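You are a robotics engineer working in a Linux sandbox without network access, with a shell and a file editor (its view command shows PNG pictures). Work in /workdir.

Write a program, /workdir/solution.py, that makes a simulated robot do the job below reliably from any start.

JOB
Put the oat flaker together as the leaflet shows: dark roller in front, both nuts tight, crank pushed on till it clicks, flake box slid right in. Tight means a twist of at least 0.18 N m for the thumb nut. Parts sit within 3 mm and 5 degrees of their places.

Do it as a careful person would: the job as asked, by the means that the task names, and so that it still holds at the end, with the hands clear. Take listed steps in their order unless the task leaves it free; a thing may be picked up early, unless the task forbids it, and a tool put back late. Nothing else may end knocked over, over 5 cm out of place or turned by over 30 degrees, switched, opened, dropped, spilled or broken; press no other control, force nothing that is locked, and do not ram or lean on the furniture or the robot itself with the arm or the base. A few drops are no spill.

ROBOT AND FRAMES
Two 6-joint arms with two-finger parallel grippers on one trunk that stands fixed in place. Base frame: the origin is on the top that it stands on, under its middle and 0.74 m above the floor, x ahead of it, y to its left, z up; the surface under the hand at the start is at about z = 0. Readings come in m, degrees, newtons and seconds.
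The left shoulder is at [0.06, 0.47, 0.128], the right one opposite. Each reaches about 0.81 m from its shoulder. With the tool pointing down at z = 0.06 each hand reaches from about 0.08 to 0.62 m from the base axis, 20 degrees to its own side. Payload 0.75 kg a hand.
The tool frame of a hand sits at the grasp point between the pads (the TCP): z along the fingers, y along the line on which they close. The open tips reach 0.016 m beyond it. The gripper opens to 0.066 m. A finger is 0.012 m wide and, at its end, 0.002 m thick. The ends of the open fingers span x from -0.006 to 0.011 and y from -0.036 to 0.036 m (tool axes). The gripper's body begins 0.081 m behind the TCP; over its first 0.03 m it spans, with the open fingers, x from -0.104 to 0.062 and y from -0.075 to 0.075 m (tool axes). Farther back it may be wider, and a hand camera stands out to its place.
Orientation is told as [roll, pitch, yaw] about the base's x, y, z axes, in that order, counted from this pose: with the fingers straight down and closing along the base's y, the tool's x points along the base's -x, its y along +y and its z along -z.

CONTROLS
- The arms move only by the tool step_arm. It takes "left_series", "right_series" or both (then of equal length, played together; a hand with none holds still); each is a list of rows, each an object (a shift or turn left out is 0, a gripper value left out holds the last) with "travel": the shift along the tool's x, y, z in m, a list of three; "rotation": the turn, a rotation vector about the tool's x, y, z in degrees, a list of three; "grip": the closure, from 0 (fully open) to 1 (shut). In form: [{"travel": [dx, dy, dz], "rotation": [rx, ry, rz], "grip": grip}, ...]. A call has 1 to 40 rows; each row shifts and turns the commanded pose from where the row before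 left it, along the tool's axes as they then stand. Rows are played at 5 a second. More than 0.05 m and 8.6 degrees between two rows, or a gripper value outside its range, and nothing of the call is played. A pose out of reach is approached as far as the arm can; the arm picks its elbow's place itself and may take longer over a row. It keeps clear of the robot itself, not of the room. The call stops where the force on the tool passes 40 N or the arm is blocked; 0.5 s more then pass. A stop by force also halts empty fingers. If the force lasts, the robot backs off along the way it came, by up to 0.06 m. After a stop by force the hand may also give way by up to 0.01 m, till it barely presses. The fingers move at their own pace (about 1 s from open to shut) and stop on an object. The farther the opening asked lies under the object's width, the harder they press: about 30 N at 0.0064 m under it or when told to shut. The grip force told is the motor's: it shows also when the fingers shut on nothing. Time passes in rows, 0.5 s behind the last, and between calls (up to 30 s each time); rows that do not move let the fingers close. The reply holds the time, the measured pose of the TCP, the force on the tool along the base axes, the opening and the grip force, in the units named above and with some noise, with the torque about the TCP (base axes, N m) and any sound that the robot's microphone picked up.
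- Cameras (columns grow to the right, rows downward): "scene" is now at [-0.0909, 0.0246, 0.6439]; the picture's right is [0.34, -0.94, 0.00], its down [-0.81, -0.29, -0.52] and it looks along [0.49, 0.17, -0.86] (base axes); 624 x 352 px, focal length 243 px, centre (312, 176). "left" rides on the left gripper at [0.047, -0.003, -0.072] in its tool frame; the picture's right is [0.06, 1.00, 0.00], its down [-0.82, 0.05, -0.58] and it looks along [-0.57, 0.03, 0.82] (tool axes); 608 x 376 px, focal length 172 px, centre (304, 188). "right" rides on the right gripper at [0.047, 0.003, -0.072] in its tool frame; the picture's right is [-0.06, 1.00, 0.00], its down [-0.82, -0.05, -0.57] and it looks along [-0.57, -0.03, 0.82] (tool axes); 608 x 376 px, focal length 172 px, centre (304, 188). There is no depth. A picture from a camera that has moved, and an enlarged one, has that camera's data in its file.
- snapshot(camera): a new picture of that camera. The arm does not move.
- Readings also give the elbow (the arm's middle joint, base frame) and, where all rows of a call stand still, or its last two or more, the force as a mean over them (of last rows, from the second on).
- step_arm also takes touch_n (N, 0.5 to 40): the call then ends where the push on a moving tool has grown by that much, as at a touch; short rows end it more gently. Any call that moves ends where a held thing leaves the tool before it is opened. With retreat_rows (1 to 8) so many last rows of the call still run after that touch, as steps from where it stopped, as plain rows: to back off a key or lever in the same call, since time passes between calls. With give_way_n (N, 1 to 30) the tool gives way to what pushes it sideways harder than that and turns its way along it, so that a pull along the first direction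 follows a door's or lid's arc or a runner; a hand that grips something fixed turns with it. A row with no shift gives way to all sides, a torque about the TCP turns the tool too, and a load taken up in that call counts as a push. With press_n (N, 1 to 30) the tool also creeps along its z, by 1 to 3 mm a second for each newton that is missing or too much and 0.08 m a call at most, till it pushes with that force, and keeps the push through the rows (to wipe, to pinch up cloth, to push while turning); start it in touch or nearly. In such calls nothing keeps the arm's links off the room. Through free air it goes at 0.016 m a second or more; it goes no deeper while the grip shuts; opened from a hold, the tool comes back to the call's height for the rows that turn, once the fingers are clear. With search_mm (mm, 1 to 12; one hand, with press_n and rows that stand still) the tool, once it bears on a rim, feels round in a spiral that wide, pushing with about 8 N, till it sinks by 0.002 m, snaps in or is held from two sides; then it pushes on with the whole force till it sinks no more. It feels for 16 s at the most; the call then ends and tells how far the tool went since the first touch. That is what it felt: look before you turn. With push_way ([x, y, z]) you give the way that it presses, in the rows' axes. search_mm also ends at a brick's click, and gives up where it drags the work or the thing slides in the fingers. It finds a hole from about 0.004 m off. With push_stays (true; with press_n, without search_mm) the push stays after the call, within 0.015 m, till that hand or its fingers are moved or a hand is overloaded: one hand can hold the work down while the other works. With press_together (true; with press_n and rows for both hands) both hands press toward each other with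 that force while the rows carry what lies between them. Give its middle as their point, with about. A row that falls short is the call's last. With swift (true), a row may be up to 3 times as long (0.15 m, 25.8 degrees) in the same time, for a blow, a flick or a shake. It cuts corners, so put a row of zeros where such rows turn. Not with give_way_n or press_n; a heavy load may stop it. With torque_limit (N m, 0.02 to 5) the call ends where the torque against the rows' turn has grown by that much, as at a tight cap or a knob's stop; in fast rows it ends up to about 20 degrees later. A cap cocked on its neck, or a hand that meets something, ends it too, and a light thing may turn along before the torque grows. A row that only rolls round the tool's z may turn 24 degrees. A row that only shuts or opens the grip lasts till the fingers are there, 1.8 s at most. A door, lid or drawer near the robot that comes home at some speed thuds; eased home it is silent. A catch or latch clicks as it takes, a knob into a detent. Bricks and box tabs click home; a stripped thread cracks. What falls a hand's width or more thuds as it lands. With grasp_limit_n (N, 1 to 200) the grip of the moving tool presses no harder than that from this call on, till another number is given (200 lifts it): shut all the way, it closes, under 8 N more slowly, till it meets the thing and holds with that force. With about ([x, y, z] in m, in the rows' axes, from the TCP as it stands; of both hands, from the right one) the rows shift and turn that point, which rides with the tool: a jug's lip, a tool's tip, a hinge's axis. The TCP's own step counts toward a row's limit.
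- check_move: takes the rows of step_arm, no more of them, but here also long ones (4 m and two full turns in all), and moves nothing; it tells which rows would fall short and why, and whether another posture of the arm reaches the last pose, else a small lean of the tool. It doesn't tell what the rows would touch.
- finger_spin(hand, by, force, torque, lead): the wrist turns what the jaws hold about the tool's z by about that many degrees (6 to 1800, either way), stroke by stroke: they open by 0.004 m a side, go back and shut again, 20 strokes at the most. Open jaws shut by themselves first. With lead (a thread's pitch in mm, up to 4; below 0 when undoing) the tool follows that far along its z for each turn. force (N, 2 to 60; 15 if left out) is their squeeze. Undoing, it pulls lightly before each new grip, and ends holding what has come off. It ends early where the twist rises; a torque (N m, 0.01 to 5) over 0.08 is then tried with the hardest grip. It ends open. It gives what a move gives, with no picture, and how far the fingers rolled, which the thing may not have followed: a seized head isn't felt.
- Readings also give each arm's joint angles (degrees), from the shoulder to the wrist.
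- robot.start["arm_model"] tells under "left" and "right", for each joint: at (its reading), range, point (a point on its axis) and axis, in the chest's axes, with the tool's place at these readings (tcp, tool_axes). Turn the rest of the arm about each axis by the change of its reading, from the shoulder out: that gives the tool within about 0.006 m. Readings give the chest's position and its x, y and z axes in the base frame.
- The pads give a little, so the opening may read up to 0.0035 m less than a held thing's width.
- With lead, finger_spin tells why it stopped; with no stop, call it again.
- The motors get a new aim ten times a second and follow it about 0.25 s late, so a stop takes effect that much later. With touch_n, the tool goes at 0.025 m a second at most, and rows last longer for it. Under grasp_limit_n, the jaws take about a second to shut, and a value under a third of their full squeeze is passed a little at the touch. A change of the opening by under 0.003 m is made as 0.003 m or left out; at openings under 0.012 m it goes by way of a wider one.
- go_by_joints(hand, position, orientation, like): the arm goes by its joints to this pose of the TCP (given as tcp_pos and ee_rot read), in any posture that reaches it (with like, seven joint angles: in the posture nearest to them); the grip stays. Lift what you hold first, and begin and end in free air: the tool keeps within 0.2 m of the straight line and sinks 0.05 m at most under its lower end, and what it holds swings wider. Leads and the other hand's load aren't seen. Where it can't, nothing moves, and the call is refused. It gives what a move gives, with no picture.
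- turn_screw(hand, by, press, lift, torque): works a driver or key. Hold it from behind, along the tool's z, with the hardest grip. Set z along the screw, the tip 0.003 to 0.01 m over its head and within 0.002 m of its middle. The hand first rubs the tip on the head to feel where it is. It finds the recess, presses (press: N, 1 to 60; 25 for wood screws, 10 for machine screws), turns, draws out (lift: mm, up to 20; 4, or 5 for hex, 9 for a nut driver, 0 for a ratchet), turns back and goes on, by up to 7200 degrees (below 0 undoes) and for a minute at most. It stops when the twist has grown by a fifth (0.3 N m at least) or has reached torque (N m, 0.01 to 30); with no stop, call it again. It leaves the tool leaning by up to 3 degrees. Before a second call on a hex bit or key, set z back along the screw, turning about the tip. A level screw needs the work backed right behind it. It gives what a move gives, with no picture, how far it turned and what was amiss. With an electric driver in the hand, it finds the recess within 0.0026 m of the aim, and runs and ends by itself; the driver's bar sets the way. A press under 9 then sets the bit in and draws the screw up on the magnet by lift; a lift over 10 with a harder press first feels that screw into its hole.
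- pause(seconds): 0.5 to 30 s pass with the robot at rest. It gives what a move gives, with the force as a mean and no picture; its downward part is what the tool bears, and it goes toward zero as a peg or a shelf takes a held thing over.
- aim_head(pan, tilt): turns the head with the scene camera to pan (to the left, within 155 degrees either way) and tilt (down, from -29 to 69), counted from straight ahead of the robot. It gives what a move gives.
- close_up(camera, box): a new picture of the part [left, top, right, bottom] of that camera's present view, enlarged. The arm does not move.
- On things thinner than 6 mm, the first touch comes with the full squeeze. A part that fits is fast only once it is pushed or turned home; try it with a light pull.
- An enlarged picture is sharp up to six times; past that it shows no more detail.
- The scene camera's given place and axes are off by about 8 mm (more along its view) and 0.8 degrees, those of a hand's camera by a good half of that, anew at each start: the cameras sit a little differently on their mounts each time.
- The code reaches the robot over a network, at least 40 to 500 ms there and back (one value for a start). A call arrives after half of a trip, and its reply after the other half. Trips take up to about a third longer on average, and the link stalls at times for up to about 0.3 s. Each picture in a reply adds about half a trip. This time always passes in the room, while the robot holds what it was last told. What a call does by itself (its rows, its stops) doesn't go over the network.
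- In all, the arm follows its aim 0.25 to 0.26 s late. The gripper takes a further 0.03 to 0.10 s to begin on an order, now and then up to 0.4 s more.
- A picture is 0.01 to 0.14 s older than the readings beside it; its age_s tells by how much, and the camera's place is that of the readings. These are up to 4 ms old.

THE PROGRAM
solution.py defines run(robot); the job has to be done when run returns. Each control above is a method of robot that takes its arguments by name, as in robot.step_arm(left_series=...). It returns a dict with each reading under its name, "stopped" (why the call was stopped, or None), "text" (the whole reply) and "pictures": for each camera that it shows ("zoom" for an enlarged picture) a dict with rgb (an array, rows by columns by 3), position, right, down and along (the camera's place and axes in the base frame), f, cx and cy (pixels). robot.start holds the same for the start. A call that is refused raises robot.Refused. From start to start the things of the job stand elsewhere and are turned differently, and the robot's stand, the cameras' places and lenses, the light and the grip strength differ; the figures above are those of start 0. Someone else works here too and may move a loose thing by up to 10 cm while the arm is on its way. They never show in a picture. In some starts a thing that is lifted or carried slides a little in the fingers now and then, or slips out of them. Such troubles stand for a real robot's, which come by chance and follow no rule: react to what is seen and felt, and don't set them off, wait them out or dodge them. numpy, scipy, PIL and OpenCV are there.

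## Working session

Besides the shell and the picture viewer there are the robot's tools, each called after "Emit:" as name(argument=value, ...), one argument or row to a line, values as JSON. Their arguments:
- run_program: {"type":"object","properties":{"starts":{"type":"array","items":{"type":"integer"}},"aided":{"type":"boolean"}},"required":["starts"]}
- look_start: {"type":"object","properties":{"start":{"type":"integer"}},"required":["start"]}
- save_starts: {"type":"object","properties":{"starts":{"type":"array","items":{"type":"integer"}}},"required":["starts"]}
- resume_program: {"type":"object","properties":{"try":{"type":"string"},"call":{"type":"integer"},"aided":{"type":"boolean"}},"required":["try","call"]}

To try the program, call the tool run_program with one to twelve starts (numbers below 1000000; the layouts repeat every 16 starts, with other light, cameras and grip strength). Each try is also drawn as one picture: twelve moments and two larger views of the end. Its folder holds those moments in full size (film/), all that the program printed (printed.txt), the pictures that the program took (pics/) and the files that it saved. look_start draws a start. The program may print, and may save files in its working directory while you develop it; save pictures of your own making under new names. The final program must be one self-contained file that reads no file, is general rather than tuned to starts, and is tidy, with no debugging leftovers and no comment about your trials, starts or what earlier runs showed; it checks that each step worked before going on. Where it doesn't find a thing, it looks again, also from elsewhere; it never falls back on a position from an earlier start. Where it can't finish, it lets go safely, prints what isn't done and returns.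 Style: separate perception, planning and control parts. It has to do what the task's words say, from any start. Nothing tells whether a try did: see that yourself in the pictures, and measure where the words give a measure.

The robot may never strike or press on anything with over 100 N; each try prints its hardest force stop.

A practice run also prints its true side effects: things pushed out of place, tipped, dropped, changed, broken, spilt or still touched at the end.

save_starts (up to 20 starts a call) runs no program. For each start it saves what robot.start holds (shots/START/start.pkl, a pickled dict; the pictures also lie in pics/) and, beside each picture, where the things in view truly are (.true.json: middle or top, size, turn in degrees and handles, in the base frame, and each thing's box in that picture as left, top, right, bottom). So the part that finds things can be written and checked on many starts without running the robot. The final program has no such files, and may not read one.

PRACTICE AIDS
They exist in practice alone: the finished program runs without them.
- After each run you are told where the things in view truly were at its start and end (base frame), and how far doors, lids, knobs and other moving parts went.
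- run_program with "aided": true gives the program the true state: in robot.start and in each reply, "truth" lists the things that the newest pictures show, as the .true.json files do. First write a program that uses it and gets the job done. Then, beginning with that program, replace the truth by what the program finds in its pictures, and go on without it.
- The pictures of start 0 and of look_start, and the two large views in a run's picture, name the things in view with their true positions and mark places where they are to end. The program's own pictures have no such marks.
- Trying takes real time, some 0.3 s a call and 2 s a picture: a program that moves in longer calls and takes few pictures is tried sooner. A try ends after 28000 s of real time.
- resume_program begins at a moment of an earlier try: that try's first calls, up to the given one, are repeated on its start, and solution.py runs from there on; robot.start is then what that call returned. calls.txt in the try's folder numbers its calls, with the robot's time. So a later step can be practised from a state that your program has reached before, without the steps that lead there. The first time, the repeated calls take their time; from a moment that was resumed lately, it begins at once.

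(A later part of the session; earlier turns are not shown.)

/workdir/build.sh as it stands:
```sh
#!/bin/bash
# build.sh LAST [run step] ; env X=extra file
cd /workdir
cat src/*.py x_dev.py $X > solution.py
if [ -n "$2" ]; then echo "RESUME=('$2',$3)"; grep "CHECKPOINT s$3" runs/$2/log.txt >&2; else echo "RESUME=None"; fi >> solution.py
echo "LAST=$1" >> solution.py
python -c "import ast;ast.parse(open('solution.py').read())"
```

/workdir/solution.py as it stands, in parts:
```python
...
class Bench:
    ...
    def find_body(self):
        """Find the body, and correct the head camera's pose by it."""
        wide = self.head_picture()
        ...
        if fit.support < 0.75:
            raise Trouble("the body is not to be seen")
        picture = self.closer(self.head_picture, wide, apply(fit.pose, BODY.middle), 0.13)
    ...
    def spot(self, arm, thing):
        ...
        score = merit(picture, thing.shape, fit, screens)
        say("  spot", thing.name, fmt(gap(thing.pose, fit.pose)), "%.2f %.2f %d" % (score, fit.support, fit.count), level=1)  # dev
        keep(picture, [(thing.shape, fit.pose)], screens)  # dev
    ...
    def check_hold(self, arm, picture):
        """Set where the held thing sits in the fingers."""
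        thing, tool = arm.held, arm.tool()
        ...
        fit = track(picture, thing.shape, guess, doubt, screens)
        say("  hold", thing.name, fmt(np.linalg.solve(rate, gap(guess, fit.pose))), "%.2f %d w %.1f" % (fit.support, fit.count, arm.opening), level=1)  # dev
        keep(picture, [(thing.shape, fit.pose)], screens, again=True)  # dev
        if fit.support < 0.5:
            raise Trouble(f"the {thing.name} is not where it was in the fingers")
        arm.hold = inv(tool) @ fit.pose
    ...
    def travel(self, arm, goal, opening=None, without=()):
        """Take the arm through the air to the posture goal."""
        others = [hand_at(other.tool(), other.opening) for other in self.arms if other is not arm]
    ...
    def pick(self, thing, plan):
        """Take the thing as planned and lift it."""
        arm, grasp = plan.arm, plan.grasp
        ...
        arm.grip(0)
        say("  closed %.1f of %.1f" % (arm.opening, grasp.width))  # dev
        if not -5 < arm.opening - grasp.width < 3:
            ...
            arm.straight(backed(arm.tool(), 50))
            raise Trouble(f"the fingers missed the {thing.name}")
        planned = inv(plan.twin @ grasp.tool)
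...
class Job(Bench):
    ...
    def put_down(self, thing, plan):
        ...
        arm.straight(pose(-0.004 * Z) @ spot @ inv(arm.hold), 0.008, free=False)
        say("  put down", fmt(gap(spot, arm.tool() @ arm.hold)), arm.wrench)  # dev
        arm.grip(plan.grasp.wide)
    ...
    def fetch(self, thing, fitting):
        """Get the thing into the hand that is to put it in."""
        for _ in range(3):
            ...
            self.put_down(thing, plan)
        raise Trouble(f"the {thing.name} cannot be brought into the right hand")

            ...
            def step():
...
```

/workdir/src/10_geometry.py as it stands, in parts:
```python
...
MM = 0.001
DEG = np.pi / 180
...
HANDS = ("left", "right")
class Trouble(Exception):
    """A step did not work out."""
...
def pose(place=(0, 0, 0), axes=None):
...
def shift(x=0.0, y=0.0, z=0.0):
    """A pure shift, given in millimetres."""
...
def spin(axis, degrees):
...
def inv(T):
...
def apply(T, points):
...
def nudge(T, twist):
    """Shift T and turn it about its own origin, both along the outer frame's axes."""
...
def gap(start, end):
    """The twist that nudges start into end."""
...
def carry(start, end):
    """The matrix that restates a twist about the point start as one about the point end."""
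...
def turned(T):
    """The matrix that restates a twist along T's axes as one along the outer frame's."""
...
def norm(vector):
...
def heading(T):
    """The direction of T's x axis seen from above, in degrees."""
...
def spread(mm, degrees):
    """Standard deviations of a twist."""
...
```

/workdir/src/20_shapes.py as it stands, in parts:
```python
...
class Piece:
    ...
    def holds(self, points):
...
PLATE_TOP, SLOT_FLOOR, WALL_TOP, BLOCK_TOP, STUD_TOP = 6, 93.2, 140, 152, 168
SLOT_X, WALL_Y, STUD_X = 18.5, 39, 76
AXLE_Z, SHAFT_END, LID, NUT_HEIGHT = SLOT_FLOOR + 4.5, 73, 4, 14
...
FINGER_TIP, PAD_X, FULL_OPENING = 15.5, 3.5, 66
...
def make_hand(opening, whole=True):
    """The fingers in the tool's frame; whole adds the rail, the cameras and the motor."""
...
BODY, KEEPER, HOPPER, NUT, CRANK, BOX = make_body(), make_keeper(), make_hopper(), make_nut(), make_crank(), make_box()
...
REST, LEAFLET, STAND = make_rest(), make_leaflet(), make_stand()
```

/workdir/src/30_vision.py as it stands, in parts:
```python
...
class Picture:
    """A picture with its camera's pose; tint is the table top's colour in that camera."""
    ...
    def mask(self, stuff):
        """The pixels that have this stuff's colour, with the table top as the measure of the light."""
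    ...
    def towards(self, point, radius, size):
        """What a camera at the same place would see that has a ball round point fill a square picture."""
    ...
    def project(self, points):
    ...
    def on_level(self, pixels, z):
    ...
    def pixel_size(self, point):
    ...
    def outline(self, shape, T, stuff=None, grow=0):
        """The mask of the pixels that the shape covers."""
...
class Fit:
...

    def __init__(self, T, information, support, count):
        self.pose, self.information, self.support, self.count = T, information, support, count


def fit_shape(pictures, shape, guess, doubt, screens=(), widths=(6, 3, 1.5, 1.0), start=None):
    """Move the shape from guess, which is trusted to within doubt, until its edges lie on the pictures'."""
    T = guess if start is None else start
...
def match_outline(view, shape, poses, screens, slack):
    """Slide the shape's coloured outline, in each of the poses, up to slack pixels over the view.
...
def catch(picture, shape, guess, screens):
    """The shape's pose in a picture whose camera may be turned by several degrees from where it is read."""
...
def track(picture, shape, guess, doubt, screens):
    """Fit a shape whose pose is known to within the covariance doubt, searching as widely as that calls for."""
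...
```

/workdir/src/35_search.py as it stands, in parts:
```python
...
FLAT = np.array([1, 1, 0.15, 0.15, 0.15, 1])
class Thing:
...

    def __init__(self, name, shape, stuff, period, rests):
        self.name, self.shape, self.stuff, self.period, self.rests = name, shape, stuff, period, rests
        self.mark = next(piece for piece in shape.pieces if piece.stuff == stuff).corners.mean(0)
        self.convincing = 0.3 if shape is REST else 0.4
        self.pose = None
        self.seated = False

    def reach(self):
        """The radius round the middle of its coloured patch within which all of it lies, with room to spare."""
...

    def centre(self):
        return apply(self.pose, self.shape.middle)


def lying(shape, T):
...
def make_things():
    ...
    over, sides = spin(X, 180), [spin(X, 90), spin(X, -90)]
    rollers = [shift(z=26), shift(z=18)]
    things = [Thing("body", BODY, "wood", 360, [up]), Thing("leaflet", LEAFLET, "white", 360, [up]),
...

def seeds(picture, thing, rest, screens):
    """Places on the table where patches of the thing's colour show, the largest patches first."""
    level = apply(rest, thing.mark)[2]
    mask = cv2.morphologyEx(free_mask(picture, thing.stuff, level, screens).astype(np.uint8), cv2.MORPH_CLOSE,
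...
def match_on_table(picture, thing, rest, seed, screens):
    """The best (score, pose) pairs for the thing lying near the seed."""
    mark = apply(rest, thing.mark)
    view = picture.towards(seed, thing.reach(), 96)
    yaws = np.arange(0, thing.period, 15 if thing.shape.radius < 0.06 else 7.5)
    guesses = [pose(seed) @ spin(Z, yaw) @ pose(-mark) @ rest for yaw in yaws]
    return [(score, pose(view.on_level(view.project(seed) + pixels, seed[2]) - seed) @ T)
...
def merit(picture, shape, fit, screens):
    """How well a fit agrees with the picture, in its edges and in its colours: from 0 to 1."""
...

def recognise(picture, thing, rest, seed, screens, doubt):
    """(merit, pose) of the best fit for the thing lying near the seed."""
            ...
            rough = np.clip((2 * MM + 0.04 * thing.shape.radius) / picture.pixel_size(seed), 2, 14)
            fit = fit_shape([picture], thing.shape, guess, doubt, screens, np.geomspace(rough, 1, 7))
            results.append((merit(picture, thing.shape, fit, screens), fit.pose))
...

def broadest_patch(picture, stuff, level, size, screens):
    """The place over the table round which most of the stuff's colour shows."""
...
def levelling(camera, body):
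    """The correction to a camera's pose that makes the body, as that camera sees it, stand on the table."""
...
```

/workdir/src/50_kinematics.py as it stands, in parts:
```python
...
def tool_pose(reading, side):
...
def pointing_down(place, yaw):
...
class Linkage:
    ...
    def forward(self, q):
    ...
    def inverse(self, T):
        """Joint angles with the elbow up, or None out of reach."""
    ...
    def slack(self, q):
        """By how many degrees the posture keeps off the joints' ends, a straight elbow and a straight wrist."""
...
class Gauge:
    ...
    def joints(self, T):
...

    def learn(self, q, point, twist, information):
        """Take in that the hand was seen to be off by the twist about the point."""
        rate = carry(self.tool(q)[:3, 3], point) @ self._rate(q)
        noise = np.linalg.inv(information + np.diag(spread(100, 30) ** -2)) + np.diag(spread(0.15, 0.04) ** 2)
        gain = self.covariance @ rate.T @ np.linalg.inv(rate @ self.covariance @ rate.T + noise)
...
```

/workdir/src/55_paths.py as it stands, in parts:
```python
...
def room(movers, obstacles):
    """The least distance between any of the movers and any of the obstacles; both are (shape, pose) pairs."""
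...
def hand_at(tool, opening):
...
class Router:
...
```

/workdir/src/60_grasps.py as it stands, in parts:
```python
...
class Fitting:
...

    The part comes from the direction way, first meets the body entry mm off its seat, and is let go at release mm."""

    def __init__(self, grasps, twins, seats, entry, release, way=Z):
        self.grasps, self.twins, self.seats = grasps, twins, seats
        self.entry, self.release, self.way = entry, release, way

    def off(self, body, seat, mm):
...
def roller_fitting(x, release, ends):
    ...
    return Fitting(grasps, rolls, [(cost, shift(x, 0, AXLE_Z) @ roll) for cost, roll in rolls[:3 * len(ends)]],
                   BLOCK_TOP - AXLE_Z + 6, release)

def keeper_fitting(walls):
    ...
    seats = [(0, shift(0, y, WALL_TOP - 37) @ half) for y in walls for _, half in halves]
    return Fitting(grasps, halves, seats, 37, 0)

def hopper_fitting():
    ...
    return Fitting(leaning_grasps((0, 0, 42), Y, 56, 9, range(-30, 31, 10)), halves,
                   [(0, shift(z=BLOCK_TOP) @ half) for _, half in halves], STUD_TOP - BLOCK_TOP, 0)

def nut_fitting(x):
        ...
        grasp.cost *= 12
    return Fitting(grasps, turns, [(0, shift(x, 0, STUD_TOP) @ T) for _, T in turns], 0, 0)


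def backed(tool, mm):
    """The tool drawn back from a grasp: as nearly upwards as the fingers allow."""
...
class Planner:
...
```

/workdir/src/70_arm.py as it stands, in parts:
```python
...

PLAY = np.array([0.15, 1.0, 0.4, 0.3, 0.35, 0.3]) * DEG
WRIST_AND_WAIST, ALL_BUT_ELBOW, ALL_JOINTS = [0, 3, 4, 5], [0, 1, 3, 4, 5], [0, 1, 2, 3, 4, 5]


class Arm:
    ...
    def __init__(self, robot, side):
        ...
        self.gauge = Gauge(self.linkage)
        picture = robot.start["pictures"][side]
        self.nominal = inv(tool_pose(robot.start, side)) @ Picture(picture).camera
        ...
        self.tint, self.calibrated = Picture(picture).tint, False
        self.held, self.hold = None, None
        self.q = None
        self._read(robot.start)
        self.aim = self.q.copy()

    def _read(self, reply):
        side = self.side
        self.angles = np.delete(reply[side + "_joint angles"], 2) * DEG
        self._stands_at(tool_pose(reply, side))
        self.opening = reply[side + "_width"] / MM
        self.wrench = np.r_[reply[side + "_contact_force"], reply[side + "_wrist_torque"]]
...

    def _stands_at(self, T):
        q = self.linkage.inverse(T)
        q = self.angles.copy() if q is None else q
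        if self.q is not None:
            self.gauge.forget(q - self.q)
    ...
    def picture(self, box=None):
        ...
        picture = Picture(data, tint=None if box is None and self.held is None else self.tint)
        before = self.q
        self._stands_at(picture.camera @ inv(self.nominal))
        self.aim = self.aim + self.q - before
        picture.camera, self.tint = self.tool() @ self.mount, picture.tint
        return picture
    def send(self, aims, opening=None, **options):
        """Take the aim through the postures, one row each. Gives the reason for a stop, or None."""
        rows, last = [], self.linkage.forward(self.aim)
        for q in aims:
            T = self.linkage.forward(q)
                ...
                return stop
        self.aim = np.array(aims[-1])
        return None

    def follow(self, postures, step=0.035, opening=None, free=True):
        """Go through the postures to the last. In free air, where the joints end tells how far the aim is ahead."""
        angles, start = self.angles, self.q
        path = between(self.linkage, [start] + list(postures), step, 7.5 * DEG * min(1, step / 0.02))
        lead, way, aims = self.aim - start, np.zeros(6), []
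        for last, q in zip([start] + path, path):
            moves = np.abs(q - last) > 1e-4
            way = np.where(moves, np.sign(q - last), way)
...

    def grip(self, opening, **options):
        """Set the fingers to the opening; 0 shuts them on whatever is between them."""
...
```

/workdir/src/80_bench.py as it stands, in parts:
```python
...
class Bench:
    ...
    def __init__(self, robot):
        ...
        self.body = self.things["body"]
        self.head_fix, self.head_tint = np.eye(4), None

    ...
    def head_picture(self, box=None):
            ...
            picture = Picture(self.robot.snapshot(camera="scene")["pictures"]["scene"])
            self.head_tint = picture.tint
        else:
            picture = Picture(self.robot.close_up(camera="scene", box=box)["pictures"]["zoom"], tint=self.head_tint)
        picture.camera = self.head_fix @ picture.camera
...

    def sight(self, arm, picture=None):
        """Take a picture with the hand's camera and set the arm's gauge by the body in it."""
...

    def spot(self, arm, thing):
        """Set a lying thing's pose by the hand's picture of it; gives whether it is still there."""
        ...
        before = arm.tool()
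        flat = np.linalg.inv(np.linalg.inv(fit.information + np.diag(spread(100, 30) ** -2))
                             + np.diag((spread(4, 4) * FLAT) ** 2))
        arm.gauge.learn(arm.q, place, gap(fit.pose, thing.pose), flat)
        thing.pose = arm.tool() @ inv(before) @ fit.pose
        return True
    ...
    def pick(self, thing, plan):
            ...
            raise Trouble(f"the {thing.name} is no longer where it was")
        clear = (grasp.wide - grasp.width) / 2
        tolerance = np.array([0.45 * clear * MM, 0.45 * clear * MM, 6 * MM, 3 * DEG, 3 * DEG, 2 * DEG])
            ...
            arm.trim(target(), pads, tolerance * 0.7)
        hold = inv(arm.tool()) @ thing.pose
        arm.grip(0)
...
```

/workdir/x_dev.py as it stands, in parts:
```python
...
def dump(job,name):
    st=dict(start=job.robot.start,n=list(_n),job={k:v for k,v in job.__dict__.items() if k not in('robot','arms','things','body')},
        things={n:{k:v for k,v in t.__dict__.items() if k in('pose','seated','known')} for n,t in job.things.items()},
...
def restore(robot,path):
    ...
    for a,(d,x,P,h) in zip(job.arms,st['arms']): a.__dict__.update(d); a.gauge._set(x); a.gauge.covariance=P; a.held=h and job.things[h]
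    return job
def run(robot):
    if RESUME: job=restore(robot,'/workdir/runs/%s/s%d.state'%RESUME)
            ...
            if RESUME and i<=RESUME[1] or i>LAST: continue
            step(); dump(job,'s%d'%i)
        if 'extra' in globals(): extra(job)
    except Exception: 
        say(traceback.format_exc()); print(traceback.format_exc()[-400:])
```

```bash
cd /workdir && python - <<'E'
p='src/70_arm.py'; s=open(p).read()
s=s.replace('''PLAY = np.array([0.15, 1.0, 0.4, 0.3, 0.35, 0.3]) * DEG
WRIST_AND_WAIST, ALL_BUT_ELBOW, ALL_JOINTS = [0, 3, 4, 5], [0, 1, 3, 4, 5], [0, 1, 2, 3, 4, 5]
''','''PLAY = np.array([0.12, 1.1, 0.3, 0.2, 0.2, 0.22]) * DEG
RUN_UP = np.array([0.5, -1.0, -1.2, -1.3, 1.2, 1.2]) * DEG
EASING = (0.75, 0.5, 0.3, 0.15, 0.05)
''')
s=s.replace('''        before = self.q
        self._stands_at(picture.camera @ inv(self.nominal))
        self.aim = self.aim + self.q - before
''','''        self._stands_at(picture.camera @ inv(self.nominal))
''')
s=s.replace('''        self.angles = np.delete(reply[side + "_joint angles"], 2) * DEG
        self._stands_at(tool_pose(reply, side))
''','''        self._stands_at(tool_pose(reply, side), np.delete(reply[side + "_joint angles"], 2) * DEG)
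''').replace('''    def _stands_at(self, T):
        q = self.linkage.inverse(T)
        q = self.angles.copy() if q is None else q
''','''    def _stands_at(self, T, otherwise):
        q = self.linkage.inverse(T)
        q = otherwise if q is None else q
''').replace("self._stands_at(picture.camera @ inv(self.nominal))","self._stands_at(picture.camera @ inv(self.nominal), self.q)")
a=s.index("    def follow("); b=s.index("    def grip(")
s=s[:a]+'''    def follow(self, postures, step=0.035, opening=None, free=True, **options):
        """Go through the postures to the last. In free air, where the joints end tells how far the aim is ahead."""
        start = self.q
        path = between(self.linkage, [start] + list(postures), step, 7.5 * DEG * min(1, step / 0.02))
        lead, way, aims = self.aim - start, np.zeros(6), []
        for last, q in zip([start] + path, path):
            moves = np.abs(q - last) > 1e-4
            way = np.where(moves, np.sign(q - last), way)
            lead = np.where(moves, way * PLAY, lead)
            aims.append(q + lead)
        stop = self.send(between(self.linkage, [self.aim] + aims, 0.048, 8.3 * DEG) + aims[-1:], opening, **options)
        if free and not stop:
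            trust = np.clip(0.6 + norm(path[-1] - start) / (60 * DEG), 0, 1)
            self.aim = self.aim + trust * np.abs(way) * (self.q + way * PLAY - self.aim)
        say("   move", self.side, "dq", np.round((path[-1] - start) / DEG, 2), "err", np.round((self.q - path[-1]) / DEG, 2), "F", self.wrench[:3], level=2)  # dev
        return stop

    def line(self, start, end):
        """Postures that take the tool straight from one pose to the other."""
        twist = gap(start, end)
        count = int(norm(twist[:3]) / 0.02) + 1
        return [self.posture(nudge(start, twist * (i + 1) / count)) for i in range(count)]

    def straight(self, T, step=0.02, **options):
        return self.follow(self.line(self.tool(), T), step, **options)

    def glide(self, start, end, **options):
        """Go to the pose start and ease from there into end.

        Joints stick and then jump on short moves, so each is given a run-up that it is done with halfway."""
        first, last = self.posture(start), self.posture(end)
        way = np.where(np.abs(first - last) > 0.1 * DEG, np.sign(first - last), np.sign(RUN_UP))
        extra = way * np.maximum(np.abs(RUN_UP) - np.abs(first - last), 0)
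        path = [self.posture(nudge(end, gap(end, start) * part)) + extra * max(0, 2 * part - 1) for part in EASING]
        return self.follow([first + extra] + path + [last], 0.012, **options)

    def error(self, T, point):
        """The twist about the point from the tool's pose to T."""
        local = pose(apply(inv(T), point))
        return gap(self.tool() @ local, T @ local)

'''+s[b:]
open(p,'w').write(s)

p='src/80_bench.py'; s=open(p).read()
a=s.index("        clear = (grasp.wide - grasp.width) / 2"); b=s.index("        hold = inv(arm.tool()) @ thing.pose")
s=s[:a]+'''        arm.glide(backed(target(), 55), backed(target(), 30))
        tolerance = np.array([1.5 * MM, 1.5 * MM, 2 * MM, 2 * DEG, 2 * DEG, 1.5 * DEG])
        for tries in range(4):
            if not self.spot(arm, thing):
                raise Trouble(f"the {thing.name} is no longer where it was")
            error = arm.error(target(), apply(target(), np.array([PAD_X, 0, 10]) * MM))
            say("  at grasp", fmt(error), level=1)  # dev
            if tries == 3 or np.all(np.abs(error) < tolerance * (1 + tries) / 2):
                break
            arm.glide(backed(target(), 30), target())
'''+s[b:]
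a=s.index("    def sight("); b=s.index("    def spot(")
s=s[:a]+'''    def sight(self, arm):
        """Take a picture with the hand's camera and set the arm's gauge by the body and the hopper on it."""
        picture, hopper = arm.picture(), self.things["hopper"]
        for anchor, play in [(self.body, spread(0.05, 0.02))] + [(hopper, spread(0.5, 0.2))] * hopper.seated:
            shape, T, screens = anchor.shape, anchor.pose, self.screens(arm, anchor)
            doubt = arm.gauge.doubt(arm.q, T[:3, 3])
            fit = track(picture, shape, T, doubt, screens)
            if fit.support < 0.8 and fit.count > 100 and np.trace(doubt[3:, 3:]) > DEG ** 2:
                fit = catch(picture, shape, T, screens)
            good = fit.support > 0.75 and fit.count > 40
            say("  sight", anchor.name, fmt(carry(T[:3, 3], arm.tool()[:3, 3]) @ gap(fit.pose, T)), "%.2f %d" % (fit.support, fit.count), "" if good else "BAD", level=1)  # dev
            if good:
                arm.gauge.learn(arm.q, T[:3, 3], gap(fit.pose, T), fit.covariance() + np.diag(play ** 2))
                picture.camera = arm.tool() @ arm.mount
            keep(picture, [(shape, T)], screens, again=True)  # dev
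        return picture

    def watch(self, arm):
        """Set the arm's gauge by where the head camera sees the thing that it holds."""
        shape, T, screens = arm.held.shape, arm.tool() @ arm.hold, self.screens(None, arm.held)
        picture = self.closer(self.head_picture, self.wide, apply(T, shape.middle), shape.radius)
        fit = track(picture, shape, T, arm.gauge.doubt(arm.q, T[:3, 3]), screens)
        say("  watch", fmt(gap(T, fit.pose)), "%.2f %d" % (fit.support, fit.count))  # dev
        keep(picture, [(shape, fit.pose), (BODY, self.body.pose)], screens + [(shape, fit.pose, 0)])  # dev
        if fit.support > 0.7 and fit.count > 100:
            arm.gauge.learn(arm.q, T[:3, 3], gap(T, fit.pose), fit.covariance())

'''+s[b:]
s=s.replace('''        flat = np.linalg.inv(np.linalg.inv(fit.information + np.diag(spread(100, 30) ** -2))
                             + np.diag((spread(4, 4) * FLAT) ** 2))
        arm.gauge.learn(arm.q, place, gap(fit.pose, thing.pose), flat)
''','''        arm.gauge.learn(arm.q, place, gap(fit.pose, thing.pose), fit.covariance() + np.diag((spread(4, 4) * FLAT) ** 2))
''')
s=s.replace('''            self.head_tint = picture.tint
''','''            self.wide = picture
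''').replace("tint=self.head_tint)","tint=self.wide.tint)").replace("self.head_fix, self.head_tint = np.eye(4), None","self.head_fix, self.wide = np.eye(4), None")
open(p,'w').write(s)

p='src/50_kinematics.py'; s=open(p).read()
s=s.replace('''    def learn(self, q, point, twist, information):
        """Take in that the hand was seen to be off by the twist about the point."""''','''    def learn(self, q, point, twist, covariance):
        """Take in that the hand was seen to be off by the twist about the point."""''').replace("noise = np.linalg.inv(information + np.diag(spread(100, 30) ** -2)) + np.diag","noise = covariance + np.diag")
open(p,'w').write(s)
p='src/30_vision.py'; s=open(p).read()
s=s.replace('''T, information, support, count

''','''T, information, support, count

    def covariance(self):
        return np.linalg.inv(self.information + np.diag(spread(100, 30) ** -2))

''')
open(p,'w').write(s)
p='x_dev.py'; s=open(p).read()
s=s.replace("if k not in('robot','arms','things','body')},","if k not in('robot','arms','things','body','wide')},")
s=s.replace("    return job\n","    job.head_picture()\n    return job\n")
open(p,'w').write(s)
E
cat > x_n1.py <<'E'
def extra(job):
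    thing=job.things['first nut']; fitting=nut_fitting(-STUD_X)
    for g in fitting.grasps: g.tool=g.tool@shift(PAD_X)
    plan=job.fetch(thing,fitting); arm=plan.arm; body=job.body.pose
    say('lean',np.arccos(-plan.grasp.tool[2,2])/DEG,'seat',heading(plan.seat@plan.grasp.tool))
    off=lambda mm: fitting.off(body,plan.seat,mm)
    tool=lambda mm: off(mm)@inv(arm.hold)
    job.travel(arm,arm.posture(tool(28))); job.check_hold(arm,job.sight(arm))
    for i in range(5):
        arm.glide(tool(20),tool(4)); job.check_hold(arm,job.sight(arm)); e=gap(off(4),arm.tool()@arm.hold); say('hover',fmt(e))
        if norm(e[:2])<0.6*MM: break
    job.watch(arm)
    dump(job,'s6')
    arm.glide(tool(14),tool(-7),free=False); job.check_hold(arm,job.sight(arm)); say('land',fmt(gap(off(0),arm.tool()@arm.hold)),arm.wrench)
    job.watch(arm)
    dump(job,'s7')
E
X=x_n1.py ./build.sh 5 011_start4 5
```

```text
209 209 CHECKPOINT s5 call 209
```

Emit:
resume_program(
  try="011_start4",
  call=209,
)

```text
start 4: the program ran to its end; ended at 215 s after 3 calls; force stops 0; side effects: none; picture: runs/016_start4/film.png
truly, at the start (base frame, m): dark drive roller middle [0.196, 0.213, 0.026], turned 149.0 degrees; pale roller middle [0.266, 0.181, 0.026], turned 149.0 degrees; bearing keeper middle [0.436, 0.141, 0.024], turned 146.0 degrees; bearing keeper middle [0.441, 0.252, 0.024], turned -124.0 degrees; hopper middle [0.483, -0.176, 0.028], turned 34.0 degrees; flake box middle [0.245, 0.432, 0.022], turned 158.0 degrees; thumb nut middle [0.221, -0.276, 0.007], turned -100.0 degrees; thumb nut middle [0.327, -0.26, 0.007], turned 83.0 degrees; crank middle [0.272, -0.161, 0.01], turned -22.0 degrees; roller rest middle [0.232, 0.201, 0.006], turned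 -121.0 degrees
truly, at the end (base frame, m): dark drive roller middle [0.301, -0.01, 0.098], turned -180.0 degrees; pale roller middle [0.339, -0.001, 0.098], turned -180.0 degrees; bearing keeper middle [0.321, 0.04, 0.128], turned 90.0 degrees; bearing keeper middle [0.32, -0.041, 0.128], turned 90.0 degrees; hopper middle [0.32, 0.0, 0.18], turned -90.0 degrees; flake box middle [0.245, 0.432, 0.022], turned 158.0 degrees; thumb nut middle [0.24, -0.222, 0.007], turned -102.0 degrees; thumb nut middle [0.327, -0.26, 0.007], turned 83.0 degrees; crank middle [0.272, -0.161, 0.01], turned -22.0 degrees; roller rest middle [0.232, 0.201, 0.006], turned -121.0 degrees
                 ~~~~~^^^^^
  File "solution.py", line 1660, in extra
    plan=job.fetch(thing,fitting); arm=plan.arm; body=job.body.pose
  File "solution.py", line 1573, in fetch
    self.pick(thing, plan)
    ~~~~~~~~~^^^^^^^^^^^^^
  File "solution.py", line 1486, in pick
    raise Trouble(f"the {thing.name} is no longer where it was")
<run_path>.Trouble: the first nut is no longer where it was
```

```bash
cd /workdir && cat > src/80_bench.py <<'E'


# ======================================================================================
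# Control: keeping track of what is where
# ======================================================================================

class Watch:
    """The cameras, and what they have told of the things and of the arms. A viewer is an arm, or None for the head."""

    def __init__(self, robot):
        self.robot = robot
        self.arms = [Arm(robot, side) for side in HANDS]
        self.things = make_things()
        self.body = self.things["body"]
        self.head_fix, self.wide = np.eye(4), None

    def obstacles(self, *without):
        held = [arm.held for arm in self.arms]
        return [(STAND, np.eye(4))] + [(thing.shape, thing.pose) for thing in self.things.values()
                                       if thing.pose is not None and thing not in without and thing not in held]

    def screens(self, viewer, *without):
        """Everything that may hide something else from the viewer."""
        screens = [(shape, T, 5 * MM if shape is STAND else 0.5 * MM) for shape, T in self.obstacles(*without)]
        for arm in self.arms:
            screens.append((make_hand(round(arm.opening), arm is not viewer), arm.tool(), 1.5 * MM))
            if arm.held and arm.held not in without:
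                screens.append((arm.held.shape, arm.tool() @ arm.hold, 2 * MM))
        return screens

    def picture(self, viewer, box=None):
        if viewer is not None:
            return viewer.picture(box)
        if box is None:
            picture = self.wide = Picture(self.robot.snapshot(camera="scene")["pictures"]["scene"])
        else:
            picture = Picture(self.robot.close_up(camera="scene", box=box)["pictures"]["zoom"], tint=self.wide.tint)
        picture.camera = self.head_fix @ picture.camera
        return picture

    def closer(self, viewer, wide, point, radius):
        """An enlarged picture of a ball round the point in the viewer's wide picture."""
        size = np.array([wide.width, wide.height])
        half = size * np.clip(radius / wide.pixel_size(point) / wide.height, 1 / 12, 1 / 2)
        middle = np.clip(wide.project(point), half, size - half)
        return self.picture(viewer, [int(edge) for edge in np.r_[middle - half, middle + half]])

    # ---------------------------------------------------------------- finding things

    def find_body(self):
        """Find the body, and correct the head camera's pose by it."""
        wide, screens = self.picture(None), self.screens(None)
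        seed = broadest_patch(wide, "wood", 0.07, 0.12, screens)
        picture = self.closer(None, wide, seed, 0.19)
        doubt = spread(25, 4) * [1, 1, 0.5, 0.25, 0.25, 1]
        fit = fit_standing(picture, BODY, seed, pose(seed * [1, 1, 0]), doubt, screens)
        if fit.support < 0.75:
            raise Trouble("the body is not to be seen")
        picture = self.closer(None, wide, apply(fit.pose, BODY.middle), 0.13)
        fit = fit_shape([picture], BODY, fit.pose, spread(5, 1), screens, (3, 2, 1.5, 1, 1))
        fix = levelling(wide.camera, fit.pose)
        self.head_fix, self.body.pose, self.body.seated = fix @ self.head_fix, fix @ fit.pose, True
        say("body", where(self.body.pose), "%.2f" % fit.support)  # dev

    def find_leaflet(self, wide):
        leaflet, screens = self.things["leaflet"], self.screens(None)
        seed = broadest_patch(wide, "white", leaflet.mark[2], 0.25, screens)
        fit = fit_standing(wide, LEAFLET, seed, pose(seed - leaflet.mark), spread(20, 5) * FLAT, screens)
        say("leaflet", where(fit.pose), "%.2f" % fit.support)  # dev
        if fit.support > 0.4:
            leaflet.pose = fit.pose

    def search(self, thing, viewer, wide):
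        """Look for a loose thing in the viewer's wide picture; gives whether it was found."""
        screens, results = self.screens(viewer, thing), [(0, None)]
        for seed in seeds(wide, thing, screens):
            picture = self.closer(viewer, wide, seed, 0.75 * thing.reach())
            for rest in thing.rests:
                results.append(recognise(picture, thing, rest, seed, screens))
                if results[-1][0] > thing.convincing + 0.3:
                    break
            if max(score for score, _ in results) > thing.convincing + 0.1:
                break
        score, T = max(results, key=lambda result: result[0])
        say("search", thing.name, np.round([r[0] for r in results[1:]], 2), None if T is None else where(T))  # dev
        thing.pose = T if score > thing.convincing else None
        return thing.pose is not None

    def loose(self):
        """The things that should be lying on the table."""
        held = [arm.held for arm in self.arms]
        return [thing for thing in self.things.values() if not (thing.seated or thing.fixture or thing in held)]

    def refresh(self):
        """Look with the head for whatever is no longer where it was."""
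        wide, gone = self.picture(None), []
        for thing in self.loose():
            if thing.pose is not None and not still_there(wide, thing, self.screens(None, thing)):
                say("gone", thing.name)  # dev
                gone.append((thing, thing.pose))
                thing.pose = None
        for thing, before in gone:
            if not self.search(thing, None, wide):
                thing.pose = before

    # ---------------------------------------------------------------- measuring

    def sight(self, arm):
        """Take a picture with the hand's camera and set the arm's gauge by the body and the hopper on it."""
        picture, hopper = arm.picture(), self.things["hopper"]
        for anchor, play in [(self.body, spread(0.05, 0.02))] + [(hopper, spread(0.5, 0.2))] * hopper.seated:
            shape, T, screens = anchor.shape, anchor.pose, self.screens(arm, anchor)
            doubt = arm.gauge.doubt(arm.q, T[:3, 3])
            fit = track(picture, shape, T, doubt, screens)
            if fit.support < 0.8 and fit.count > 100 and np.trace(doubt[3:, 3:]) > DEG ** 2:
                fit = catch(picture, shape, T, screens)
            good = fit.support > 0.75 and fit.count > 40
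            say("  sight", anchor.name, fmt(carry(T[:3, 3], arm.tool()[:3, 3]) @ gap(fit.pose, T)), "%.2f %d" % (fit.support, fit.count), "" if good else "BAD", level=1)  # dev
            if good:
                arm.gauge.learn(arm.q, T[:3, 3], gap(fit.pose, T), fit.covariance() + np.diag(play ** 2))
                picture.camera = arm.tool() @ arm.mount
            keep(picture, [(shape, T)], screens, again=True)  # dev
        return picture

    def oversee(self, arm):
        """Set the arm's gauge by where the head camera sees the thing that it holds."""
        shape, T, screens = arm.held.shape, arm.tool() @ arm.hold, self.screens(None, arm.held)
        picture = self.closer(None, self.wide, apply(T, shape.middle), shape.radius)
        fit = track(picture, shape, T, arm.gauge.doubt(arm.q, T[:3, 3]), screens)
        say("  oversee", fmt(gap(T, fit.pose)), "%.2f %d" % (fit.support, fit.count))  # dev
        keep(picture, [(shape, fit.pose), (BODY, self.body.pose)], screens + [(shape, fit.pose, 0)])  # dev
        if fit.support > 0.7 and fit.count > 100:
            arm.gauge.learn(arm.q, T[:3, 3], gap(T, fit.pose), fit.covariance())

    def spot(self, arm, thing):
        """Set a lying thing's pose by the hand's picture of it."""
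        picture, screens, place = arm.picture(), self.screens(arm, thing), thing.pose[:3, 3]
        doubt = arm.gauge.doubt(arm.q, place) + np.diag((thing.doubt / 2) ** 2)
        fit = track(picture, thing.shape, thing.pose, doubt, screens)
        score = merit(picture, thing.shape, fit, screens)
        say("  spot", thing.name, fmt(gap(thing.pose, fit.pose)), "%.2f %.2f %d" % (score, fit.support, fit.count), level=1)  # dev
        keep(picture, [(thing.shape, fit.pose)], screens)  # dev
        if score < thing.convincing:
            thing.lose(place)
            raise Trouble(f"the {thing.name} is no longer where it was")
        before = arm.tool()
        arm.gauge.learn(arm.q, place, gap(fit.pose, thing.pose), fit.covariance() + np.diag(thing.doubt ** 2))
        thing.pose = arm.tool() @ inv(before) @ fit.pose

    def check_hold(self, arm, picture):
        """Set where the held thing sits in the fingers."""
        thing, tool = arm.held, arm.tool()
        screens, guess = self.screens(arm, thing), tool @ arm.hold
        rate = carry(tool[:3, 3], guess[:3, 3]) @ turned(tool)
        doubt = rate @ np.diag((spread(2, 2.5) * [1, 0.4, 1, 0.6, 1, 0.6]) ** 2) @ rate.T
        fit = track(picture, thing.shape, guess, doubt, screens)
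        say("  hold", thing.name, fmt(np.linalg.solve(rate, gap(guess, fit.pose))), "%.2f %d w %.1f" % (fit.support, fit.count, arm.opening), level=1)  # dev
        keep(picture, [(thing.shape, fit.pose)], screens, again=True)  # dev
        if fit.support < 0.5:
            raise Trouble(f"the {thing.name} is not where it was in the fingers")
        arm.hold = inv(tool) @ fit.pose


# ======================================================================================
# Control: moving the arms and the things about
# ======================================================================================

class Bench(Watch):

    def router(self, arm, opening=0, without=()):
        others = [hand_at(other.tool(), other.opening) for other in self.arms if other is not arm]
        return Router(arm.gauge, max(arm.opening, opening), arm.load(), self.obstacles(*without) + others)

    def travel(self, arm, goal, opening=None, without=()):
        """Take the arm through the air to the posture goal."""
        if arm.follow(self.router(arm, opening or 0, without).way(arm.q, goal)[1:], opening=opening):
            raise Trouble(f"the {arm.side} arm was stopped on its way")

    def park(self, arm):
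        if norm(arm.q - arm.parking) > 8 * DEG:
            self.travel(arm, arm.parking)

    def take_over(self, arm):
        """Make room for this arm, and let its gauge learn it from a few views of the body if it has not yet."""
        for other in self.arms:
            if other is not arm:
                self.park(other)
        if not arm.calibrated:
            for view in ((0, 35, 200), (-60, 10, 150), (60, 10, 150)):
                if self.face(arm, apply(self.body.pose, [0, 0, 0.11]), *view):
                    self.sight(arm)
            arm.calibrated = True

    def face(self, arm, point, yaw, lean, distance):
        """Point the hand at the point, leaning more where it has to; gives whether it could."""
        away, router = arm.linkage.shoulder - point, self.router(arm, FULL_OPENING)
        for more in range(0, 50, 5):
            frame = pose(point) @ spin(Z, np.arctan2(away[1], away[0]) / DEG) @ spin(Y, lean + more)
            q = arm.gauge.joints(frame @ spin(Z, yaw) @ spin(X, 180) @ shift(z=-distance))
            if q is not None and arm.linkage.slack(q) > 3 and router.room(q) > 0.035:
                self.travel(arm, q, FULL_OPENING)
                return True
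        return False

    def nearest_arm(self, point):
        return min(self.arms, key=lambda arm: norm(point - arm.linkage.shoulder))

    def locate(self, thing):
        """Find a thing with the head, or else with the hands, first near where it was last and behind the body."""
        for arm in self.arms:
            self.park(arm)
        if self.search(thing, None, self.picture(None)):
            return
        hidden = [apply(self.body.pose, [0.17, y, 0]) for y in (0.07, -0.07)]
        grid = [np.array([x, y, 0]) for x in (0.14, 0.36, 0.55) for y in (0.14, -0.14, 0.38, -0.38)]
        for point in thing.clues + hidden + grid:
            arm = self.nearest_arm(point)
            self.take_over(arm)
            if self.face(arm, point, 0, 0, 230):
                wide = self.sight(arm)
                for other in self.loose():
                    if other.pose is None:
                        self.search(other, arm, wide)
                if thing.pose is not None:
                    return
        raise Trouble(f"the {thing.name} is nowhere to be seen")

    def pick(self, thing, plan):
        """Take the thing as planned and lift it."""
        arm, grasp = plan.arm, plan.grasp

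        def target():
            return thing.pose @ plan.twin @ grasp.tool

        self.travel(arm, arm.posture(backed(target(), 55)), grasp.wide)
        self.spot(arm, thing)
        arm.glide(backed(target(), 55), backed(target(), 30))
        self.spot(arm, thing)
        tolerance = np.array([1.2 * MM, 1.2 * MM, 1.8 * MM, 2 * DEG, 2 * DEG, 1.2 * DEG])
        for patience in (1, 1.3, 1.8, 2.5):
            arm.glide(backed(target(), 30), target())
            self.spot(arm, thing)
            error = arm.error(target(), apply(target(), np.array([PAD_X, 0, 10]) * MM))
            say("  at grasp", fmt(error), level=1)  # dev
            if np.all(np.abs(error) < tolerance * patience):
                break
        hold = inv(arm.tool()) @ thing.pose
        arm.grip(0)
        say("  closed %.1f of %.1f" % (arm.opening, grasp.width))  # dev
        if not -5 < arm.opening - grasp.width < 3:
            arm.grip(grasp.wide)
            raise Trouble(f"the fingers missed the {thing.name}")
        planned = inv(plan.twin @ grasp.tool)
        arm.held, arm.hold = thing, nudge(planned, gap(planned, hold) * [1, 0, 1, 0, 1, 0])
        arm.straight(pose(0.045 * Z) @ arm.tool())
        self.check_hold(arm, arm.picture())

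    def put_down(self, arm, spot, opening):
        """Set the held thing down at the pose spot."""
        thing = arm.held
        self.travel(arm, arm.posture(pose(0.035 * Z) @ spot @ inv(arm.hold)))
        self.check_hold(arm, self.sight(arm))
        arm.glide(*(pose(height * Z) @ spot @ inv(arm.hold) for height in (0.035, -0.003)), free=False)
        say("  put down", fmt(gap(spot, arm.tool() @ arm.hold)), arm.wrench)  # dev
        thing.pose = nudge(spot, gap(spot, arm.tool() @ arm.hold) * [1, 1, 0, 0, 0, 1])
        arm.release(opening)
        arm.straight(backed(arm.tool(), 55))
        self.spot(arm, thing)

    def fetch(self, thing, fitting):
        """Get the thing into the hand that is to put it in."""
        self.refresh()
        if thing.pose is None:
            self.locate(thing)
        for _ in range(3):
            plan = Planner(self.arms, thing, fitting, self.body.pose, self.obstacles(thing)).plan()
            say("PLAN", thing.name, plan.arm.side, "%.1f" % plan.cost, "direct" if plan.spot is None else where(plan.spot))  # dev
            self.take_over(plan.arm)
            self.pick(thing, plan)
            if plan.spot is None:
                return plan
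            self.put_down(plan.arm, plan.spot @ inv(plan.twin), plan.grasp.wide)
        raise Trouble(f"the {thing.name} cannot be brought into the right hand")
E
python - <<'E'
p='/workdir/src/35_search.py'; s=open(p).read()
s=s.replace('''    def __init__(self, name, shape, stuff, period, rests):
        self.name, self.shape, self.stuff, self.period, self.rests = name, shape, stuff, period, rests
''','''    def __init__(self, name, shape, stuff, period, rests):
        self.name, self.shape, self.stuff, self.period, self.rests = name, shape, stuff, period, rests
        self.fixture = shape in (BODY, LEAFLET, REST)
        self.doubt = spread(5, 6) * FLAT + (spread(4, 0) * [0, 0, 1, 0, 0, 0] if "roller" in name and not self.fixture else 0)
''').replace('''        self.pose = None
        self.seated = False

''','''        self.pose, self.seated, self.clues = None, False, []

    def lose(self, near):
        """Forget the pose; near is where to look first."""
        self.pose, self.seated, self.clues = None, False, [near * [1, 1, 0]]

''').replace('''    def centre(self):
        return apply(self.pose, self.shape.middle)

''','').replace("rollers = [shift(z=26), shift(z=18)]","rollers = [shift(z=24)]")
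s=s.replace('''def seeds(picture, thing, rest, screens):
    """Places on the table where patches of the thing's colour show, the largest patches first."""
    level''','''def seeds(picture, thing, screens):
    """Places on the table where patches of the thing's colour show, those of the likeliest size first."""
    rest = thing.rests[0]
    level''')
s=s.replace('''    mark = apply(rest, thing.mark)
    view = picture.towards(seed, thing.reach(), 96)
    yaws = np.arange(0, thing.period, 15''','''    mark = apply(rest, thing.mark)
    seed = picture.on_level(picture.project(seed), mark[2])
    view = picture.towards(seed, thing.reach(), 96)
    yaws = np.arange(0, thing.period if rest is thing.rests[0] else 360, 15''')
s=s.replace("def recognise(picture, thing, rest, seed, screens, doubt):","def recognise(picture, thing, rest, seed, screens):").replace("thing.shape, guess, doubt, screens, np.geomspace(rough, 1, 7))","thing.shape, guess, 1.3 * thing.doubt, screens, np.geomspace(rough, 1, 7))")
s=s.replace('''def broadest_patch(''','''def still_there(picture, thing, screens):
    """False if much of the thing's place is in view and does not have its colour."""
    inner = (picture.outline(thing.shape, thing.pose, thing.stuff) > 0)
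    shown = inner.copy()
    for shape, T, _ in screens:
        if shape is not REST:
            shown &= picture.outline(shape, T, grow=1) == 0
    return shown.sum() <= 0.5 * inner.sum() or picture.mask(thing.stuff)[shown].mean() > 0.3


def fit_standing(picture, shape, seed, upright, doubt, screens):
    """Fit a large thing that stands round the seed, turned by up to 45 degrees from the pose upright."""
    view = picture.towards(seed, 1.3 * shape.radius, 120)
    guesses = [pose(seed) @ spin(Z, yaw) @ pose(-seed) @ upright for yaw in range(-45, 46, 5)]
    fits = []
    for _, T, pixels in match_outline(view, shape, guesses, screens, 25)[:4]:
        guess = pose(view.on_level(view.project(seed) + pixels, seed[2]) - seed) @ T
        fits.append(fit_shape([picture], shape, guess, doubt, screens, np.geomspace(11, 1, 9)))
    return max(fits, key=lambda fit: fit.support)


def broadest_patch(''')
s=s.replace("inner = (picture.outline(thing.shape, thing.pose, thing.stuff) > 0)","inner = picture.outline(thing.shape, thing.pose, thing.stuff) > 0")
open(p,'w').write(s)
p='/workdir/src/70_arm.py'; s=open(p).read()
s=s.replace('''        self.held, self.hold = None, None
''','''        self.held, self.hold = None, None
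        outward = np.sign(self.linkage.shoulder[1])
        self.parking = self.linkage.inverse(pointing_down([0.27, 0.42 * outward, 0.29], -70 * outward))
''')
s=s.replace('''                self.aim = self.q.copy()
                return stop
''','''                self.aim = self.q.copy()
                self._check_load(width)
                return stop
''').replace('''        rows, last = [], self.linkage.forward(self.aim)
''','''        rows, last, width = [], self.linkage.forward(self.aim), self.opening
''').replace('''        self.aim = np.array(aims[-1])
        return None
''','''        self.aim = np.array(aims[-1])
        self._check_load(width)
        return None

    def _check_load(self, width):
        if self.held and self.opening < min(width - 4, 0.6 * width):
            thing, self.held = self.held, None
            thing.lose(self.tool()[:3, 3])
            raise Trouble(f"the {thing.name} slipped out of the fingers")
''')
s+='''
    def release(self, opening):
        self.held = None
        self.grip(opening)
'''
open(p,'w').write(s)
E
cat > src/90_job.py <<'E'


# ======================================================================================
# Control: the steps of the leaflet
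# ======================================================================================

class Job(Bench):

    def begin(self):
        """Take the arms out of the head's view and find all that it can see."""
        for arm in self.arms:
            arm.follow([arm.parking])
        self.robot.aim_head(pan=0, tilt=58)
        self.find_body()
        wide = self.picture(None)
        self.find_leaflet(wide)
        for thing in self.things.values():
            if thing.shape is REST or not thing.fixture:
                self.search(thing, None, wide)

    def measure(self, arm, goal):
        """The twist from the pose goal to the pose that the held thing is seen to have."""
        self.check_hold(arm, self.sight(arm))
        if arm.held.shape is HOPPER:
            self.oversee(arm)
        return gap(goal, arm.tool() @ arm.hold)

    def enter(self, plan, fitting, depth):
        """Line the held part up with its seat and start it in by depth mm."""
        arm, entry = plan.arm, fitting.entry

        def off(mm):
            return fitting.off(self.body.pose, plan.seat, entry + mm)

        def tool(mm, aside=0 * Z):
            return pose(aside) @ off(mm) @ inv(arm.hold)

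        way = self.body.pose[:3, :3] @ fitting.way
        self.travel(arm, arm.posture(tool(24)))
        self.measure(arm, off(24))
        for attempt, aside in enumerate(probing(way, 10)):
            for _ in range(3):
                arm.glide(tool(22, aside), tool(5, aside))
                error = self.measure(arm, pose(aside) @ off(5))
                say("  hover", fmt(error))  # dev
                if norm(np.cross(error[:3], way)) < fitting.play * MM and norm(error[3:]) < 1.5 * DEG:
                    break
            arm.glide(tool(14, aside), tool(-depth, aside), free=False)
            error = self.measure(arm, off(0))
            say("  peck", attempt, fmt(error), arm.wrench)  # dev
            if error[:3] @ way < -0.45 * depth * MM:
                return
        raise Trouble(f"the {arm.held.name} does not go in")

    def lower_in(self, thing, fitting):
        plan = self.fetch(thing, fitting)
        arm, body = plan.arm, self.body.pose

        def off(mm):
            return fitting.off(body, plan.seat, mm)

        self.enter(plan, fitting, 9 if thing.shape is HOPPER else 22)
        for _ in range(3):
            arm.glide(off(fitting.release + 14) @ inv(arm.hold), off(fitting.release - 2) @ inv(arm.hold), free=False)
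            error = self.measure(arm, off(fitting.release))
            say("  down", fmt(error), arm.wrench)  # dev
            if np.all(np.abs(error[:3]) < np.array([2, 1.3, 4]) * MM):
                break
        arm.release(plan.grasp.loose)
        thing.pose, thing.seated = off(0), True
        arm.straight(backed(arm.tool(), max(35, fitting.entry - fitting.release + 10)))
        picture = self.sight(arm)
        fit = track(picture, thing.shape, thing.pose, np.diag(spread(2, 2) ** 2), self.screens(arm, thing))
        keep(picture, [(thing.shape, fit.pose)], self.screens(arm, thing), again=True)  # dev
        say("seated", thing.name, fmt(gap(thing.pose, fit.pose)), "%.2f %d" % (fit.support, fit.count))  # dev

    def recover(self):
        """Get the hands empty and clear of things after a mishap."""
        for arm in self.arms:
            if arm.held:
                raise Trouble("held")
            if self.router(arm).room(arm.q) < 0.02:
                arm.straight(backed(arm.tool(), 50))

    def insist(self, step):
        for left in range(4, -1, -1):
            try:
                return step()
            except Trouble as trouble:
                say("TROUBLE", trouble)  # dev
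                if not left:
                    raise
                self.recover()

    def steps(self):
        def part(name, make):
            return lambda: self.lower_in(self.things[name], make())

        def walls():
            taken = [(inv(self.body.pose) @ t.pose)[1, 3] for t in self.things.values() if t.seated and t.shape is KEEPER]
            return [y for y in (WALL_Y, -WALL_Y) if all(y * other < 0 for other in taken)]

        return [self.begin, part("dark roller", lambda: roller_fitting(-SLOT_X, 8, (0,))),
                part("pale roller", lambda: roller_fitting(SLOT_X, 19, (0, 180))),
                part("first keeper", lambda: keeper_fitting(walls())),
                part("second keeper", lambda: keeper_fitting(walls())),
                part("hopper", hopper_fitting)]
E
python - <<'E'
p='/workdir/src/60_grasps.py'; s=open(p).read()
s=s.replace('''    The part comes from the direction way, first meets the body entry mm off its seat, and is let go at release mm."""

    def __init__(self, grasps, twins, seats, entry, release, way=Z):
        self.grasps, self.twins, self.seats = grasps, twins, seats
        self.entry, self.release, self.way = entry, release, way
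''','''    The part comes from the direction way, first meets the body entry mm off its seat, where it has play mm to either
    side, and is let go at release mm."""

    def __init__(self, grasps, twins, seats, entry, release, play, way=Z):
        self.grasps, self.twins, self.seats = grasps, twins, seats
        self.entry, self.release, self.play, self.way = entry, release, play, way
''').replace("BLOCK_TOP - AXLE_Z + 6, release)","WALL_TOP - AXLE_Z + 18, release, 1.2)").replace("seats, 37, 0)","seats, 37, 0, 1.2)").replace("STUD_TOP - BLOCK_TOP, 0)","STUD_TOP - BLOCK_TOP, 0, 0.8)").replace("for _, T in turns], 0, 0)","for _, T in turns], 0, 0, 0.8)")
s=s.replace('''def backed(''','''def probing(way, count):
    """Offsets across the direction way at which to try a part: none at first, then on a widening spiral."""
    across = np.linalg.svd(way[None])[2][1:]
    return [0.6 * MM * np.sqrt(max(0, i - 1)) * np.array([np.cos(2.4 * i), np.sin(2.4 * i)]) @ across for i in range(count)]


def backed(''')
open(p,'w').write(s)
p='/workdir/x_dev.py'; s=open(p).read()
s=s.replace("job.head_picture()","job.picture(None)").replace("step(); dump","job.insist(step); dump").replace("print(traceback.format_exc()[-400:])","print(traceback.format_exc()[-150:])")
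open(p,'w').write(s)
p='/workdir/x_n1.py'; s=open(p).read()
s=s.replace("plan=job.fetch(thing,fitting)","plan=job.insist(lambda:job.fetch(thing,fitting))").replace("job.watch","job.oversee")
open(p,'w').write(s)
E
X=x_n1.py ./build.sh 5 011_start4 5
```

```text
209 209 CHECKPOINT s5 call 209
```

Emit:
resume_program(
  try="011_start4",
  call=209,
)

```text
start 4: the program ran to its end; ended at 250 s after 31 calls; force stops 0; side effects: of nut0 is still touched; picture: runs/017_start4/film.png
truly, at the start (base frame, m): dark drive roller middle [0.196, 0.213, 0.026], turned 149.0 degrees; pale roller middle [0.266, 0.181, 0.026], turned 149.0 degrees; bearing keeper middle [0.436, 0.141, 0.024], turned 146.0 degrees; bearing keeper middle [0.441, 0.252, 0.024], turned -124.0 degrees; hopper middle [0.483, -0.176, 0.028], turned 34.0 degrees; flake box middle [0.245, 0.432, 0.022], turned 158.0 degrees; thumb nut middle [0.221, -0.276, 0.007], turned -100.0 degrees; thumb nut middle [0.327, -0.26, 0.007], turned 83.0 degrees; crank middle [0.272, -0.161, 0.01], turned -22.0 degrees; roller rest middle [0.232, 0.201, 0.006], turned -121.0 degrees
truly, at the end (base frame, m): dark drive roller middle [0.301, -0.01, 0.098], turned -180.0 degrees; pale roller middle [0.339, -0.001, 0.098], turned -180.0 degrees; bearing keeper middle [0.321, 0.04, 0.128], turned 90.0 degrees; hopper middle [0.32, 0.0, 0.18], turned -90.0 degrees; flake box middle [0.245, 0.432, 0.022], turned 158.0 degrees; thumb nut middle [0.242, -0.001, 0.176], turned -107.0 degrees; thumb nut middle [0.327, -0.26, 0.007], turned 83.0 degrees; crank middle [0.272, -0.161, 0.01], turned -22.0 degrees; roller rest middle [0.232, 0.201, 0.006], turned -121.0 degrees
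```

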